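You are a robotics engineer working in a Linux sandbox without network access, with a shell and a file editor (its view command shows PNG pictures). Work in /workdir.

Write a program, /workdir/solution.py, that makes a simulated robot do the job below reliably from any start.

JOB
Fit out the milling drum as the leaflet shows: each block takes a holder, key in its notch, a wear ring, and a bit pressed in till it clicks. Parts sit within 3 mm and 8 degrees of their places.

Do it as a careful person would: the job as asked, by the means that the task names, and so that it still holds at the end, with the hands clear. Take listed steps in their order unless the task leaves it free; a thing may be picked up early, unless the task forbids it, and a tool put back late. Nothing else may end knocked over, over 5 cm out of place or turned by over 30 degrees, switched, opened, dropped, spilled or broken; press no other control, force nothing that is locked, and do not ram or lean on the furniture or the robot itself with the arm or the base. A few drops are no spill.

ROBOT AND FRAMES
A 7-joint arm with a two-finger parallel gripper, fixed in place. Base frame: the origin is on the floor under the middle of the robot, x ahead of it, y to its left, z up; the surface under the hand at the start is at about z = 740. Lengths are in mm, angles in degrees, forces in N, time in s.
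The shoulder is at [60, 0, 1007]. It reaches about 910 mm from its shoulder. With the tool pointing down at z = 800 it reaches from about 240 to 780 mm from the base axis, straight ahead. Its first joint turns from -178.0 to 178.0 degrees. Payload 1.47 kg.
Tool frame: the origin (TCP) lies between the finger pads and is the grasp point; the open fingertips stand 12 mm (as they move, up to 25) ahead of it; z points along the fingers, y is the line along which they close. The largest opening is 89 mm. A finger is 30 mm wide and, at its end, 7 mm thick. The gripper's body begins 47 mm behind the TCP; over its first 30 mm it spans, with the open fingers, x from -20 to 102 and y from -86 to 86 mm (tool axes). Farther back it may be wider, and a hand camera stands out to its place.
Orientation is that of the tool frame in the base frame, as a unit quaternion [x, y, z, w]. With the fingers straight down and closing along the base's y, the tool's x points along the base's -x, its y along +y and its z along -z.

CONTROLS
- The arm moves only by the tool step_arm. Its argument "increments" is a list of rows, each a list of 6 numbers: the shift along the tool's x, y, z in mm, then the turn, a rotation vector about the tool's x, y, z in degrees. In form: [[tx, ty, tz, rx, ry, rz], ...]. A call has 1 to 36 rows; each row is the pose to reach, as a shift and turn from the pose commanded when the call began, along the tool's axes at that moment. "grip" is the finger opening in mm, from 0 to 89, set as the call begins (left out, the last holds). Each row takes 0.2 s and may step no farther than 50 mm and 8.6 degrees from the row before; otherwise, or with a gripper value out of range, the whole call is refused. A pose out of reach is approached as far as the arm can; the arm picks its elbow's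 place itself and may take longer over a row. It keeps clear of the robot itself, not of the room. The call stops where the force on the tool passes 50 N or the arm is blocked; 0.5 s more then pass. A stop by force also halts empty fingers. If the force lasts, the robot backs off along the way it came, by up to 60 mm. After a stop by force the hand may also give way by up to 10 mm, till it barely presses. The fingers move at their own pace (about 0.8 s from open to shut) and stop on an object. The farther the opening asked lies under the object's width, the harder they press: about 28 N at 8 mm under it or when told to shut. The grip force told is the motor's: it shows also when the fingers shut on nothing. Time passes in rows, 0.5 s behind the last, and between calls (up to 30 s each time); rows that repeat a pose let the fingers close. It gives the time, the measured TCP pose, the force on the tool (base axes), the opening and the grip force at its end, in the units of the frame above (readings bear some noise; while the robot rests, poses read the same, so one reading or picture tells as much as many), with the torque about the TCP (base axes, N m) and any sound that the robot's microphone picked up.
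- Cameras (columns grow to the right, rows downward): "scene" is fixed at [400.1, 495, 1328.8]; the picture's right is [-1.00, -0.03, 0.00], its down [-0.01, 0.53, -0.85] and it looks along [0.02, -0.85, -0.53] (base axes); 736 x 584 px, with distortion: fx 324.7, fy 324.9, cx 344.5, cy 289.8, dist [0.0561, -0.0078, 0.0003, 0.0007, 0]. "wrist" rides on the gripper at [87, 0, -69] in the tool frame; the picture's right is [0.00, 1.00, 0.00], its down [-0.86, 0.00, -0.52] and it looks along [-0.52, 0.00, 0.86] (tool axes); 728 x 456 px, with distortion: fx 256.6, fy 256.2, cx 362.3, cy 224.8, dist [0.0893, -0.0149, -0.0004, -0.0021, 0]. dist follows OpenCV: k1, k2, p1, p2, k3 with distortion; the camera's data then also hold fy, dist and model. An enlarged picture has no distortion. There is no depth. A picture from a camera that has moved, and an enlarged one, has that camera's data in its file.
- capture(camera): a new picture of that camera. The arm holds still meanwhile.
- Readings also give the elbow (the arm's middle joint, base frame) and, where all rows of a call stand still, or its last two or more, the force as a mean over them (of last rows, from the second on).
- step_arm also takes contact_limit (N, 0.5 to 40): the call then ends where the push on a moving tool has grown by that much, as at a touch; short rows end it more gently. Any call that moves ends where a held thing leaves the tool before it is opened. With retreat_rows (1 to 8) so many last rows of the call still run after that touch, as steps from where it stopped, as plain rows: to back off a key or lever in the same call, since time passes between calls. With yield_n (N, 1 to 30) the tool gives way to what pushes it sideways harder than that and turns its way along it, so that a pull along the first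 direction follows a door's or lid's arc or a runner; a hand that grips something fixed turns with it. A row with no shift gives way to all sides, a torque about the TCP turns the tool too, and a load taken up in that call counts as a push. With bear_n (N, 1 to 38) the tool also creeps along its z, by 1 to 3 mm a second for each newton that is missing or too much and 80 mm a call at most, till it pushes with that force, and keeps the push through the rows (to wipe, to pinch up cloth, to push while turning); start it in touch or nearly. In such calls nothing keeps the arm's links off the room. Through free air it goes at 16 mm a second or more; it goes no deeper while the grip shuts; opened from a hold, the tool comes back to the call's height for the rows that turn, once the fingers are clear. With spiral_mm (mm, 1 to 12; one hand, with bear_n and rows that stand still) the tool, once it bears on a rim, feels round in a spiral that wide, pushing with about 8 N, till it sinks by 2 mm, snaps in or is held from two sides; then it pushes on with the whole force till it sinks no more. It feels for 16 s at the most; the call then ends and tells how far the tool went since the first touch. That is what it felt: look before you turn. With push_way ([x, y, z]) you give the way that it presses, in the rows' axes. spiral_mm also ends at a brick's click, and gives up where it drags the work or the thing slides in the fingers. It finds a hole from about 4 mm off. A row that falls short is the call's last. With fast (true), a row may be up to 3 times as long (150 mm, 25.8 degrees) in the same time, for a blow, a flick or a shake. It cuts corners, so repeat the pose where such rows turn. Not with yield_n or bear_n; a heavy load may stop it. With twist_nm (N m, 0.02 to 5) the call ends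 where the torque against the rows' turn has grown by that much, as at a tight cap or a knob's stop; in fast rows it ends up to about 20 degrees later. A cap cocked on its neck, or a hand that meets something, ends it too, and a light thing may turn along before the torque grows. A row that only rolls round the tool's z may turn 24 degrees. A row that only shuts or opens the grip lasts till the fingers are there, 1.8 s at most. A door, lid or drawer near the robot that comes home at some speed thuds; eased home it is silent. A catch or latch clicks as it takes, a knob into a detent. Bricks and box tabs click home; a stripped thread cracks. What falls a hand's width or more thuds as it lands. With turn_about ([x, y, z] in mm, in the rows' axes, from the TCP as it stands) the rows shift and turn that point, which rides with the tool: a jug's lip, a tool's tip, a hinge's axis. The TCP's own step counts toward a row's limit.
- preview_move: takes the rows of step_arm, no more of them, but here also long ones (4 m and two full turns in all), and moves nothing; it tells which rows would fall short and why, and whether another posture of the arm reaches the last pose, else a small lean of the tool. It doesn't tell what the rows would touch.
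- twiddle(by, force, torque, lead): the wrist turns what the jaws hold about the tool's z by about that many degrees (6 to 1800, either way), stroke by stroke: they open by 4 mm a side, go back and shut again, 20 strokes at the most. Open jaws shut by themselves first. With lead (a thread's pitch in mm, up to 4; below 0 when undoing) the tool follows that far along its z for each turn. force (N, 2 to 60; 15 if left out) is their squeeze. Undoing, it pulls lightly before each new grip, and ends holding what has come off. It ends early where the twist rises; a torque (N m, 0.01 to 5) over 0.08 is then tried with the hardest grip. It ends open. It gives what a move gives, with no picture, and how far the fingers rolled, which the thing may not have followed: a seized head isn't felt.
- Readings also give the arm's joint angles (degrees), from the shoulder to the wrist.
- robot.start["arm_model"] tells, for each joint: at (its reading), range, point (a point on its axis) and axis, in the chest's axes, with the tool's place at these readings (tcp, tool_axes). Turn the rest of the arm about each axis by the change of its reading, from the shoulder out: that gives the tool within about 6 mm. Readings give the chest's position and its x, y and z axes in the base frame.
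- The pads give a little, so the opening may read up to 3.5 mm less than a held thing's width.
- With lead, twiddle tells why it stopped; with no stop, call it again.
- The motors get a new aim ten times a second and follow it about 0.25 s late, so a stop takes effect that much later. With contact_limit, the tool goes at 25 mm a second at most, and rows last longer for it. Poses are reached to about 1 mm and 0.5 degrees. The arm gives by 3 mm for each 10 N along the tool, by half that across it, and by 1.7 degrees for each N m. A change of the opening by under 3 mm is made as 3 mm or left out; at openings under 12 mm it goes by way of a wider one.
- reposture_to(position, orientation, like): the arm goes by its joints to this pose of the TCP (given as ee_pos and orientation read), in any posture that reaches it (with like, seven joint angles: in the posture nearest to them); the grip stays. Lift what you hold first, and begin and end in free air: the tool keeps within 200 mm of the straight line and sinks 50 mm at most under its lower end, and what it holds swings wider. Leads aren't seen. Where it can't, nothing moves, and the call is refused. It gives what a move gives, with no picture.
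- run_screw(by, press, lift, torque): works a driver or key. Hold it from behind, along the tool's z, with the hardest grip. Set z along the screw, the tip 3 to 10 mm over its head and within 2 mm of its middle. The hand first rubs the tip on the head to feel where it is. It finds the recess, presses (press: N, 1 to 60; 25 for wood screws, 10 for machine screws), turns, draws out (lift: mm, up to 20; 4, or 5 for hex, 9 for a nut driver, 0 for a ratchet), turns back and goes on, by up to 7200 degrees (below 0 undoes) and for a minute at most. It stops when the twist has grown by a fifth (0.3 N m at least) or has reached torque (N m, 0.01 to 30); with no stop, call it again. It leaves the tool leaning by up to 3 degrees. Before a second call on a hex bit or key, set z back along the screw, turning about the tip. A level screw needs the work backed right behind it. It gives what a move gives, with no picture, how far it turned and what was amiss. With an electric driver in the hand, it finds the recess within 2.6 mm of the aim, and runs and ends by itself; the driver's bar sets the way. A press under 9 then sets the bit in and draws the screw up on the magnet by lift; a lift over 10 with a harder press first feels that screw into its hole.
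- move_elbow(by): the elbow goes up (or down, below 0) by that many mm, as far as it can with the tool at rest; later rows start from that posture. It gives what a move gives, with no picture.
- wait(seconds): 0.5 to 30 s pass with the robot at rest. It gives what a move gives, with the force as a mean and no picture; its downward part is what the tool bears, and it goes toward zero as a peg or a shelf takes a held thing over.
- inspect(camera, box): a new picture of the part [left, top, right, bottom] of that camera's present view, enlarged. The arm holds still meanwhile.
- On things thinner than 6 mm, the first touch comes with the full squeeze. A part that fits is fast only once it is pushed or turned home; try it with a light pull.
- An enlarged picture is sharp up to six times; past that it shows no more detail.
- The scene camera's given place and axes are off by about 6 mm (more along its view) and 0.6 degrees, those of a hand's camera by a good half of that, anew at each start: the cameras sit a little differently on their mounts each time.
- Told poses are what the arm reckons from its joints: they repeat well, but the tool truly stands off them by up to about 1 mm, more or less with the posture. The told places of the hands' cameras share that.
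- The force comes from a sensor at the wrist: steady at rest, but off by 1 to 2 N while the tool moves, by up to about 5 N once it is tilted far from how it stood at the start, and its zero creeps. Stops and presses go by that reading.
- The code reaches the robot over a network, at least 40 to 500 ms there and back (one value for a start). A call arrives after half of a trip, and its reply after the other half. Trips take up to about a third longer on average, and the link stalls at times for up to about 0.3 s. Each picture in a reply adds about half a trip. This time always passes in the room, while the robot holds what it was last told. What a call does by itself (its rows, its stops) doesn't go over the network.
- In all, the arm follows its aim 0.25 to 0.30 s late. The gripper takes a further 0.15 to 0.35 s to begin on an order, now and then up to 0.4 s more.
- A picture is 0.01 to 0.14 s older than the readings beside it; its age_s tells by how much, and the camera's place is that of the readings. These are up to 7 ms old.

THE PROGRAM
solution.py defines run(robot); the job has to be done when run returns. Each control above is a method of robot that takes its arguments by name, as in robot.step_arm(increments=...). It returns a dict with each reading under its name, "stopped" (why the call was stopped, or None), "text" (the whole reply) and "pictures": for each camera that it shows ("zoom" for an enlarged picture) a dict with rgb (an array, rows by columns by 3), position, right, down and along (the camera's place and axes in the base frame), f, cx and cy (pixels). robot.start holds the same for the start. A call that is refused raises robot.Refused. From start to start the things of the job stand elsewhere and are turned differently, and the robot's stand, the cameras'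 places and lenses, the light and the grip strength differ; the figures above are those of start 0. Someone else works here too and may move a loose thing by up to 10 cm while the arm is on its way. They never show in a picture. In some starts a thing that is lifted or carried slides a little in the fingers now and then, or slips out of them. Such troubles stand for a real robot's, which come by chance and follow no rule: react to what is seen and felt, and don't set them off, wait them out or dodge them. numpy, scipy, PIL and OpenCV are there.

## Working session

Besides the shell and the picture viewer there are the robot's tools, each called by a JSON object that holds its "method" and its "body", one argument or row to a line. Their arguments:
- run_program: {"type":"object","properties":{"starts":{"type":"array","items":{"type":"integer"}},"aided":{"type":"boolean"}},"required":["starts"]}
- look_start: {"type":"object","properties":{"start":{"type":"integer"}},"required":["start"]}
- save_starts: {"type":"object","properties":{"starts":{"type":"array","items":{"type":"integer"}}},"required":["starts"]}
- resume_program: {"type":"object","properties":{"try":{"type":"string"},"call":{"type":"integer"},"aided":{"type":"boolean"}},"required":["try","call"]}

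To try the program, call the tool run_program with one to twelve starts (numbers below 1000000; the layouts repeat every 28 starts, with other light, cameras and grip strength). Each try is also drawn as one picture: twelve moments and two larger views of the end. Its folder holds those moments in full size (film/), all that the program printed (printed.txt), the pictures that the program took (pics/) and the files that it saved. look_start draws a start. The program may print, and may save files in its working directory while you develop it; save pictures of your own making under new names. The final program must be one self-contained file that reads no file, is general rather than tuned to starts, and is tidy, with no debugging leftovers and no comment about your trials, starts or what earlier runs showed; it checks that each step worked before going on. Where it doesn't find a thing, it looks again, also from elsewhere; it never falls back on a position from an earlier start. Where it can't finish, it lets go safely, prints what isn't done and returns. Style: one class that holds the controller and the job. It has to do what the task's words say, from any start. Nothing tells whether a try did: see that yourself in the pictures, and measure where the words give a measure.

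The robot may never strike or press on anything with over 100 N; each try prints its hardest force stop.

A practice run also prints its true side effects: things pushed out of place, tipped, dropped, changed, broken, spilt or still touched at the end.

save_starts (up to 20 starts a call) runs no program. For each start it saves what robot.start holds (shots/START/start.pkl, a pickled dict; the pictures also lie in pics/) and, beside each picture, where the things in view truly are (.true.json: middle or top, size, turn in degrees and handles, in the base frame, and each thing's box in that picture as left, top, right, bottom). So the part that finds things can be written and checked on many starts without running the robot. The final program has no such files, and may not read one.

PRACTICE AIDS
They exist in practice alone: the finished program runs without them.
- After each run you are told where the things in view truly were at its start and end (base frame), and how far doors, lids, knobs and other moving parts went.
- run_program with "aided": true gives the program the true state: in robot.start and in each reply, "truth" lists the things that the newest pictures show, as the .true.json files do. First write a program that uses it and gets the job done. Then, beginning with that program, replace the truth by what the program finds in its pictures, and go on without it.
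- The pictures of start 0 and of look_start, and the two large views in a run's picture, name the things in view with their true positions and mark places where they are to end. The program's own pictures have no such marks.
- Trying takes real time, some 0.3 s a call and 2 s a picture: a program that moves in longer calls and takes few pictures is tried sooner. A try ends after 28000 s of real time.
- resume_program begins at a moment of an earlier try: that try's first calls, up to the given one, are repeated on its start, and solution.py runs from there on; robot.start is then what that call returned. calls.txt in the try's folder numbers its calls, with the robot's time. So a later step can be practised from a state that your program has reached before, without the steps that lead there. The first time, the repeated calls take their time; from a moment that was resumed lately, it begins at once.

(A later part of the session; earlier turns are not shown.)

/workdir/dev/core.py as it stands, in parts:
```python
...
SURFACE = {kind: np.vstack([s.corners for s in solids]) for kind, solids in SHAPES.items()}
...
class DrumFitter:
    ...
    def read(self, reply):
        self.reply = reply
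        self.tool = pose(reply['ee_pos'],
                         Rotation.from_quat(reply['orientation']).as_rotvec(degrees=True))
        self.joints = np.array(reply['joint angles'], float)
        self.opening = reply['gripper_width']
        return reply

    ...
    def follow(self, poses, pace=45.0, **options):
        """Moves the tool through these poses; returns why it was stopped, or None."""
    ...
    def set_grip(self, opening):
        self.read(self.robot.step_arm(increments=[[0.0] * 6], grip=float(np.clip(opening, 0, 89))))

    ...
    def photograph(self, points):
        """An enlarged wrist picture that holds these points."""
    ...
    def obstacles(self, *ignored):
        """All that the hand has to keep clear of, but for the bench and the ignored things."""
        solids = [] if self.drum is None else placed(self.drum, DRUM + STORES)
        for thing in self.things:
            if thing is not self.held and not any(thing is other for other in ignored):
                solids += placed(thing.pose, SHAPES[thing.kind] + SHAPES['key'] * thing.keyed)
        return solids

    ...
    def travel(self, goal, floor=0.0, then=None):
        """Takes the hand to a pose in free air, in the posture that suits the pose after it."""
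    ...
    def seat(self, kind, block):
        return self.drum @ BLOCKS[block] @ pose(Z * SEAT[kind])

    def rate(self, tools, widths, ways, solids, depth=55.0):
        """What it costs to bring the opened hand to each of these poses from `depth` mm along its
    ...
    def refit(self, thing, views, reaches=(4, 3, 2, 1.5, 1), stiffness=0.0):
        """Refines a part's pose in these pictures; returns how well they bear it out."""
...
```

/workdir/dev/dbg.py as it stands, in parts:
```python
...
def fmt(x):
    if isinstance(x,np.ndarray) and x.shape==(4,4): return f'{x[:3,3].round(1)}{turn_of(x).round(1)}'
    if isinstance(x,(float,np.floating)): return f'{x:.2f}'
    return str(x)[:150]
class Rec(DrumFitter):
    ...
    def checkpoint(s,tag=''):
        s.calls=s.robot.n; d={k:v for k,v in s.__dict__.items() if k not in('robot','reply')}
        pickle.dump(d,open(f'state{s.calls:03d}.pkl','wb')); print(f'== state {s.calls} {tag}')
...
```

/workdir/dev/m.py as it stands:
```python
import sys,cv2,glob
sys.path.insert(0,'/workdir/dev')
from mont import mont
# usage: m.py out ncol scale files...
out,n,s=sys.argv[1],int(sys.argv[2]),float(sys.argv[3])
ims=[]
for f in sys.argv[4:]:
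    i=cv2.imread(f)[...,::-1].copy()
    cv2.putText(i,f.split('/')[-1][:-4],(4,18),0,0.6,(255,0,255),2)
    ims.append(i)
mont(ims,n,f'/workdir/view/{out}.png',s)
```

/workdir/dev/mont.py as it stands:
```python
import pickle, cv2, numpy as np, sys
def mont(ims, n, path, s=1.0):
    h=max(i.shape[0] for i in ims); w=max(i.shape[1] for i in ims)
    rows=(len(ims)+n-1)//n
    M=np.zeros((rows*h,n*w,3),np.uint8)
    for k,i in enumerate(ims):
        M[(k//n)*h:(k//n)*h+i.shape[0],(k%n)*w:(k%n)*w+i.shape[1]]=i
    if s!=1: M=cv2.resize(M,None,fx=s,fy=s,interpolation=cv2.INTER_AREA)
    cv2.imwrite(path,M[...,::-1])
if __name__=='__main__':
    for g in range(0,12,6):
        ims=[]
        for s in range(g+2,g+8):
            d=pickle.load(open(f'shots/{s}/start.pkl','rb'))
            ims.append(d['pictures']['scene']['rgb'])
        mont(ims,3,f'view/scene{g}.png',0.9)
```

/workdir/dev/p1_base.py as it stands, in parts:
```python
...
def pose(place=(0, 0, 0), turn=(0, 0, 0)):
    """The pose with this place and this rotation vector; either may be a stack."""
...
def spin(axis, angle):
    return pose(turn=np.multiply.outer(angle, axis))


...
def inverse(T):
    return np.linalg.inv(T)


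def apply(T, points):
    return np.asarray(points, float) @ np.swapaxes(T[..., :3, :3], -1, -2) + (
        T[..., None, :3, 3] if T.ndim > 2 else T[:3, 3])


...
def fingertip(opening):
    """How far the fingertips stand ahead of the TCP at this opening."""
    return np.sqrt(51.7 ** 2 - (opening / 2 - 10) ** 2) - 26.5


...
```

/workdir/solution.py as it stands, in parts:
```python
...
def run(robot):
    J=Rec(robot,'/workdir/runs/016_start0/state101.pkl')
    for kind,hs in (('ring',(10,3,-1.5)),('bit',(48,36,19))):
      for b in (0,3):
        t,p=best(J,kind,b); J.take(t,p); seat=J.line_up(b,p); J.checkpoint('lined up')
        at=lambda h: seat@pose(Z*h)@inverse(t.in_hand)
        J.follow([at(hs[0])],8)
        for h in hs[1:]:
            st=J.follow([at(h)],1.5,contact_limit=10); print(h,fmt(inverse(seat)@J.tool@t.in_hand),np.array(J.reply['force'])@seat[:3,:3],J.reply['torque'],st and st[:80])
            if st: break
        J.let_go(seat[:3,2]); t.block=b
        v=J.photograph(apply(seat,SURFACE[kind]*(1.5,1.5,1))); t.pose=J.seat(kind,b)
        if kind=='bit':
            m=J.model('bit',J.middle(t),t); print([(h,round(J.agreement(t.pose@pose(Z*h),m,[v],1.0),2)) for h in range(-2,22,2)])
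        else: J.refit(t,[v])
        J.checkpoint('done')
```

```bash
cd /workdir; sed -i "s#016_start0/state101#017_start0/state126#; s/for kind,hs in (('ring',(10,3,-1.5)),('bit',(48,36,19))):/for kind,hs in (('bit',(48,36,19)),):/; s/for b in (0,3):/for b in (0,):/" solution.py; cat >> solution.py <<'E'
    J.set_grip(0)
    tools=seat@pose(Z*(97+fingertip(0)))@spin(Z,np.arange(0,360,30))@spin(Y,180)
    c=J.rate(tools,0,seat[:3,2],J.obstacles(t)); T=tools[c.argmin()]
    J.travel(T@pose(-Z*35),then=T); J.checkpoint('press')
    st=J.follow([T],2,contact_limit=4); print('touch',fmt(inverse(T)@J.tool),np.array(J.reply['force'])@seat[:3,:3],st)
    h=(inverse(T)@J.tool)[2,3]
    for k in range(14):
        st=J.follow([J.tool@pose(Z*(2+0.3*abs(np.array(J.reply['force'])@seat[:3,2])))] if 0 else [J.tool]); 
        h+=2; print(h,fmt(inverse(T)@J.tool),np.array(J.reply['force'])@seat[:3,:3],st,[l for l in J.reply['text'].split('\n') if 'sound' in l or 'heard' in l])
        J.read(J.robot.step_arm(increments=[[0,0,1,0,0,0],[0,0,2,0,0,0],[0,0,2,0,0,0]])); print('   ',fmt(inverse(T)@J.tool),np.array(J.reply['force'])@seat[:3,:3],J.reply['stopped'],{k:v for k,v in J.reply.items() if k not in robot.start})
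        if J.reply['stopped']: break
    print(J.reply['text'])
    J.follow([T@pose(-Z*45)],10); J.set_grip(60); J.follow([T@pose(-Z*20)],10)
    v=J.photograph(apply(seat,SURFACE[kind]*(1.5,1.5,1))); J.refit(t,[v]); J.checkpoint('end')
E
sed -i '/st=J.follow(\[J.tool@pose/d; /h+=2; print/d' solution.py
```

```text
(no output)
```

{"method": "resume_program", "body": {
  "try": "017_start0",
  "call": 125
}}

```text
start 0: the program crashed; ended at 308 s after 26 calls; force stops 0; side effects: none; picture: runs/018_start0/film.png
truly, at the start (base frame, mm): bit holder middle [722.0, 43.0, 781.0], turned 58.0 degrees; wear ring middle [191.0, -320.0, 745.0], turned -93.0 degrees; bit holder middle [710.0, -109.0, 781.0], turned 135.0 degrees; wear ring middle [218.0, -240.0, 745.0], turned 156.0 degrees; bit holder middle [587.0, -277.0, 781.0], turned 86.0 degrees; wear ring middle [104.0, -356.0, 745.0], turned 86.0 degrees; bit holder middle [523.0, -105.0, 791.0], turned 154.0 degrees; wear ring middle [27.0, -432.0, 745.0], turned 142.0 degrees; cutter bit middle [287.0, -175.0, 759.0], turned -174.0 degrees; cutter bit middle [273.0, -529.0, 759.0], turned 49.0 degrees; cutter bit middle [95.0, -616.0, 759.0], turned 126.0 degrees; cutter bit middle [292.0, -750.0, 759.0], turned 178.0 degrees; bit block middle [283.0, -634.0, 760.0], turned -126.0 degrees
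truly, at the end (base frame, mm): bit holder middle [722.0, 43.0, 781.0], turned 58.0 degrees; wear ring middle [191.0, -320.0, 745.0], turned -93.0 degrees; bit holder middle [375.0, -404.0, 853.0], turned -136.0 degrees; wear ring middle [218.0, -240.0, 745.0], turned 156.0 degrees; bit holder middle [469.0, -157.0, 879.0], turned -136.0 degrees; wear ring middle [104.0, -356.0, 745.0], turned 86.0 degrees; bit holder middle [523.0, -105.0, 791.0], turned 154.0 degrees; wear ring middle [369.0, -397.0, 892.0], turned 174.0 degrees; cutter bit middle [287.0, -175.0, 759.0], turned -174.0 degrees; cutter bit middle [273.0, -529.0, 759.0], turned 49.0 degrees; cutter bit middle [363.0, -392.0, 920.0], turned -109.0 degrees; cutter bit middle [292.0, -750.0, 759.0], turned 178.0 degrees; leaflet middle [628.0, -496.0, 873.0], turned -134.0 degrees; bit block middle [283.0, -634.0, 760.0], turned -126.0 degrees
[133 v37] refit bit 0.82 [ 0.8 -0.  -0.1][ 0.1 -0.3 -0. ]
bit 0 [ 123.31 -655.1   758.62] cost 1.3 pitch 75 38.0
[136 v38] refit bit 0.81 [-0.   0.3  0.1][-0.1  0.1 -0. ]
[137 v38] down [0.5 0.  0.2][ 0.1 -0.1 -0.3] None
[138 v38] grip 37.60 38.00 [0.5, 0.5, -0.4]
[139 v38] lift 37.60 [0.7, 0.1, -3.6] None
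[144 v39] in hand 0.81 [ 1.  -0.   0.4][0.  0.4 0. ]
[144 v39] seat 0.00 [0. 0. 0.][-0. -0. -0.]
== state 144 lined up
36 [-0.2  0.3 36.5][ 0.3  0.1 -0.2] [ 0.61  1.52 -1.6 ] [-0.18, 0.09, 0.09] None
19 [-0.2  0.8 19.9][ 0.1 -0.   0. ] [-0.65  3.07  1.64] [-0.07, 0.13, 0.15] None
[(-2, np.float64(0.32)), (0, np.float64(0.45)), (2, np.float64(0.37)), (4, np.float64(0.23)), (6, np.float64(0.31)), (8, np.float64(0.31)), (10, np.float64(0.24)), (12, np.float64(0.42)), (14, np.float64(0.36)), (16, np.float64(0.41)), (18, np.float64(0.55)), (20, np.float64(0.52))]
== state 150 done
Traceback (most recent call last):
  File "solution.py", line 26, in run
    J.travel(T@pose(-Z*35),then=T); J.checkpoint('press')
    ~~~~~~~~^^^^^^^^^^^^^^^^^^^^^^
  File "/workdir/dev/core.py", line 687, in travel
    raise Trouble(f"the arm didn't get where it was sent ({stopped or 'out of reach'})")
core.Trouble: the arm didn't get where it was sent (stopped in row 2: the held thing left the tool; the commanded pose is now the measured one)
```

```bash
cd /workdir; python3 dev/m.py a 2 1 runs/018_start0/show039.png $(ls runs/018_start0/pics/*zoom.png | tail -1) runs/017_start0/show034.png runs/018_start0/film/10*
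```

```text
(no output)
```

View /workdir/view/a.png

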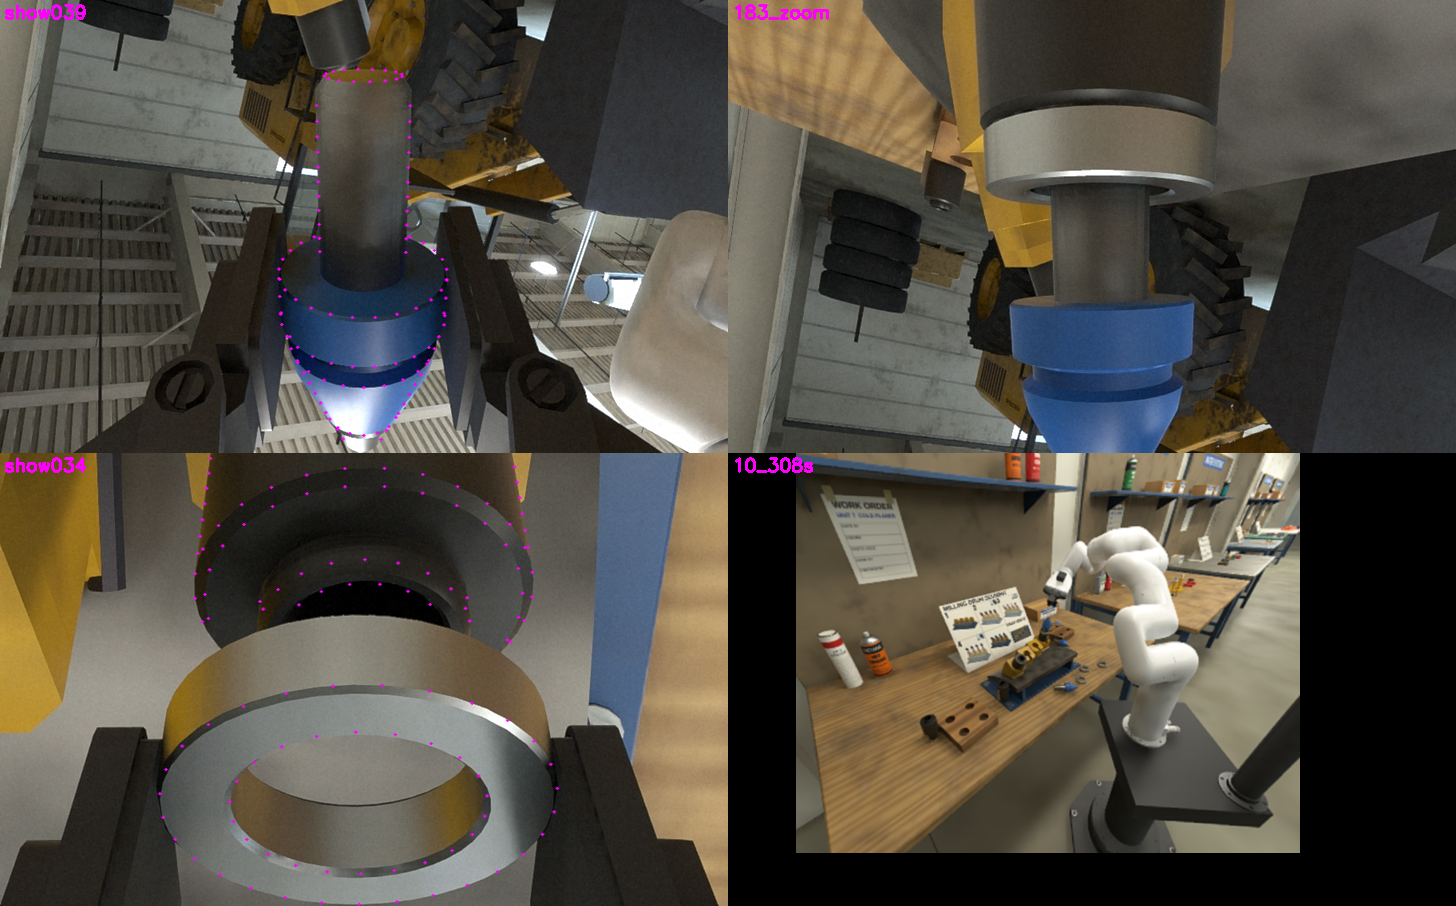

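```bash
cd /workdir; cat > solution.py <<'E'
import sys; sys.path.insert(0,'/workdir/dev')
from dbg import *
def run(robot):
    J=Rec(robot,'/workdir/runs/018_start0/state150.pkl')
    t=[t for t in J.things if t.kind=='bit' and t.block==0][0]; seat=J.seat('bit',0); t.pose=seat@pose(Z*20)
    tools=seat@pose(Z*(97+fingertip(0)))@spin(Z,np.arange(0,360,30))@spin(Y,180)
    c=J.rate(tools,0,seat[:3,2],J.obstacles(t)); T=tools[c.argmin()]
    J.travel(T@pose(-Z*40),then=T); J.set_grip(0); J.checkpoint('press')
    st=J.follow([T],2,contact_limit=4); print('touch',fmt(inverse(T)@J.tool),np.array(J.reply['force'])@seat[:3,:3],st)
    for k in range(22):
        J.read(J.robot.step_arm(increments=[[0,0,1,0,0,0],[0,0,2,0,0,0],[0,0,2,0,0,0]])); print('   ',(inverse(T)@J.tool)[:3,3],np.array(J.reply['force'])@seat[:3,:3],J.opening,J.reply['stopped'],{k:v for k,v in J.reply.items() if k not in robot.start})
        if J.reply['stopped'] or np.array(J.reply['force'])@seat[:3,2]>43: break
    print(J.reply['text'][:400])
    J.follow([T@pose(-Z*45)],10); J.set_grip(60); J.follow([T@pose(-Z*20)],10)
    v=J.photograph(apply(seat,SURFACE['bit']*(1.5,1.5,1))); t.pose=seat; J.refit(t,[v]); J.checkpoint('end')
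E
```

```text
(no output)
```

{"method": "resume_program", "body": {
  "try": "018_start0",
  "call": 148
}}

```text
start 0: the program ran to its end; ended at 358 s after 32 calls; force stops 0; side effects: none; picture: runs/019_start0/film.png
truly, at the start (base frame, mm): bit holder middle [722.0, 43.0, 781.0], turned 58.0 degrees; wear ring middle [191.0, -320.0, 745.0], turned -93.0 degrees; bit holder middle [710.0, -109.0, 781.0], turned 135.0 degrees; wear ring middle [218.0, -240.0, 745.0], turned 156.0 degrees; bit holder middle [587.0, -277.0, 781.0], turned 86.0 degrees; wear ring middle [104.0, -356.0, 745.0], turned 86.0 degrees; bit holder middle [523.0, -105.0, 791.0], turned 154.0 degrees; wear ring middle [27.0, -432.0, 745.0], turned 142.0 degrees; cutter bit middle [287.0, -175.0, 759.0], turned -174.0 degrees; cutter bit middle [273.0, -529.0, 759.0], turned 49.0 degrees; cutter bit middle [95.0, -616.0, 759.0], turned 126.0 degrees; cutter bit middle [292.0, -750.0, 759.0], turned 178.0 degrees; bit block middle [283.0, -634.0, 760.0], turned -126.0 degrees
truly, at the end (base frame, mm): bit holder middle [722.0, 43.0, 781.0], turned 58.0 degrees; wear ring middle [191.0, -320.0, 745.0], turned -93.0 degrees; bit holder middle [375.0, -403.0, 852.0], turned -135.0 degrees; wear ring middle [218.0, -240.0, 745.0], turned 156.0 degrees; bit holder middle [469.0, -157.0, 879.0], turned -136.0 degrees; wear ring middle [104.0, -356.0, 745.0], turned 86.0 degrees; bit holder middle [523.0, -105.0, 791.0], turned 154.0 degrees; wear ring middle [369.0, -397.0, 892.0], turned 174.0 degrees; cutter bit middle [287.0, -175.0, 759.0], turned -174.0 degrees; cutter bit middle [273.0, -529.0, 759.0], turned 49.0 degrees; cutter bit middle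 [367.0, -395.0, 901.0], turned -109.0 degrees; cutter bit middle [292.0, -750.0, 759.0], turned 178.0 degrees; leaflet middle [628.0, -496.0, 873.0], turned -134.0 degrees; bit block middle [283.0, -634.0, 760.0], turned -126.0 degrees
== state 155 press
touch [  0.1   0.3 -19. ][-0.3  0.2  0. ] [-0.05 -0.71 -0.33] stopped in row 12: the force on the tool changed by as much as was asked; the commanded pose now lies on the row's line, as far along as the tool got
    [  0.26  -0.   -18.96] [ 0.   -0.78  2.81] 0.0 None {}
    [  0.19  -0.8  -18.41] [ 0.13 -0.78  4.41] 0.0 None {}
    [  0.54  -1.47 -17.91] [ 0.15 -0.78  6.39] 0.0 None {}
    [  0.55  -2.33 -17.35] [ 0.12 -1.07  8.56] 0.0 None {}
    [  0.76  -3.19 -17.  ] [ 0.19 -0.79 10.35] 0.0 None {}
    [  0.27  -2.67 -12.88] [ 0.43 -1.    8.24] 0.0 None {}
    [  0.69  -2.42 -10.98] [ 0.21 -0.85  7.97] 0.0 None {}
    [ 0.27 -2.2  -9.17] [ 0.23 -0.78  8.18] 0.0 None {}
    [-0.01 -2.25 -7.29] [ 0.05 -0.85  8.54] 0.0 None {}
    [ 0.56 -2.97 -5.21] [-0.09 -1.14  8.51] 0.0 None {}
    [-0.15 -2.83 -3.17] [ 0.09 -1.07  8.14] 0.0 None {}
    [ 0.28 -3.18 -1.3 ] [ 0.35 -1.    8.01] 0.0 None {}
    [ 0.91 -2.47  0.37] [ 0.36 -0.64  8.22] 0.0 None {'heard': 'snap'}
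    [ 0.35 -2.47  0.89] [ 2.28 -1.36 11.79] 0.0 None {}
    [ 0.06 -2.53  1.22] [ 3.22 -1.79 15.18] 0.0 None {}
    [-0.01 -2.6   1.24] [ 4.16 -1.93 18.57] 0.0 None {}
    [-0.   -2.89  1.22] [ 7.84 -2.37 23.68] 0.0 None {}
    [ 0.07 -3.26  1.22] [ 8.33 -2.58 26.84] 0.0 None {}
    [-0.   -3.82  1.07] [ 9.   -2.87 30.15] 0.0 None {}
    [ 0.07 -4.22  0.98] [ 9.93 -2.94 33.33] 0.0 None {}
    [ 0.21 -4.81  0.94] [10.39 -3.3  36.58] 0.0 None {}
    [ 0.35 -5.44  0.81] [10.98 -3.45 39.66] 0.0 None {}
t: 351.5
ee_pos: [356.8, -385.6, 973.3]
orientation: [-0.38, 0.913, -0.136, 0.054]
force: [-12.8, 17.6, 35.1]
torque: [0.26, 0.32, -0.05]
gripper_width: 0.0
grip_force: 22.3
joint angles: [-52.1, -7.6, -1.0, 129.9, 3.0, 41.2, 79.8]
elbow: [67.1, -11.1, 1304.1]
joints allow a turn about the tool's z of: [90.0, -250.0]
chest position: [-0.8, 1.1, 1006.8]
chest axes: [[1.0, 0.0, 0.0008], [0.0, 1.0, -
[182 v41] refit bit 0.80 [ 0.4 -1.1  2.8][-2.2 -0.  -0. ]
== state 182 end
```

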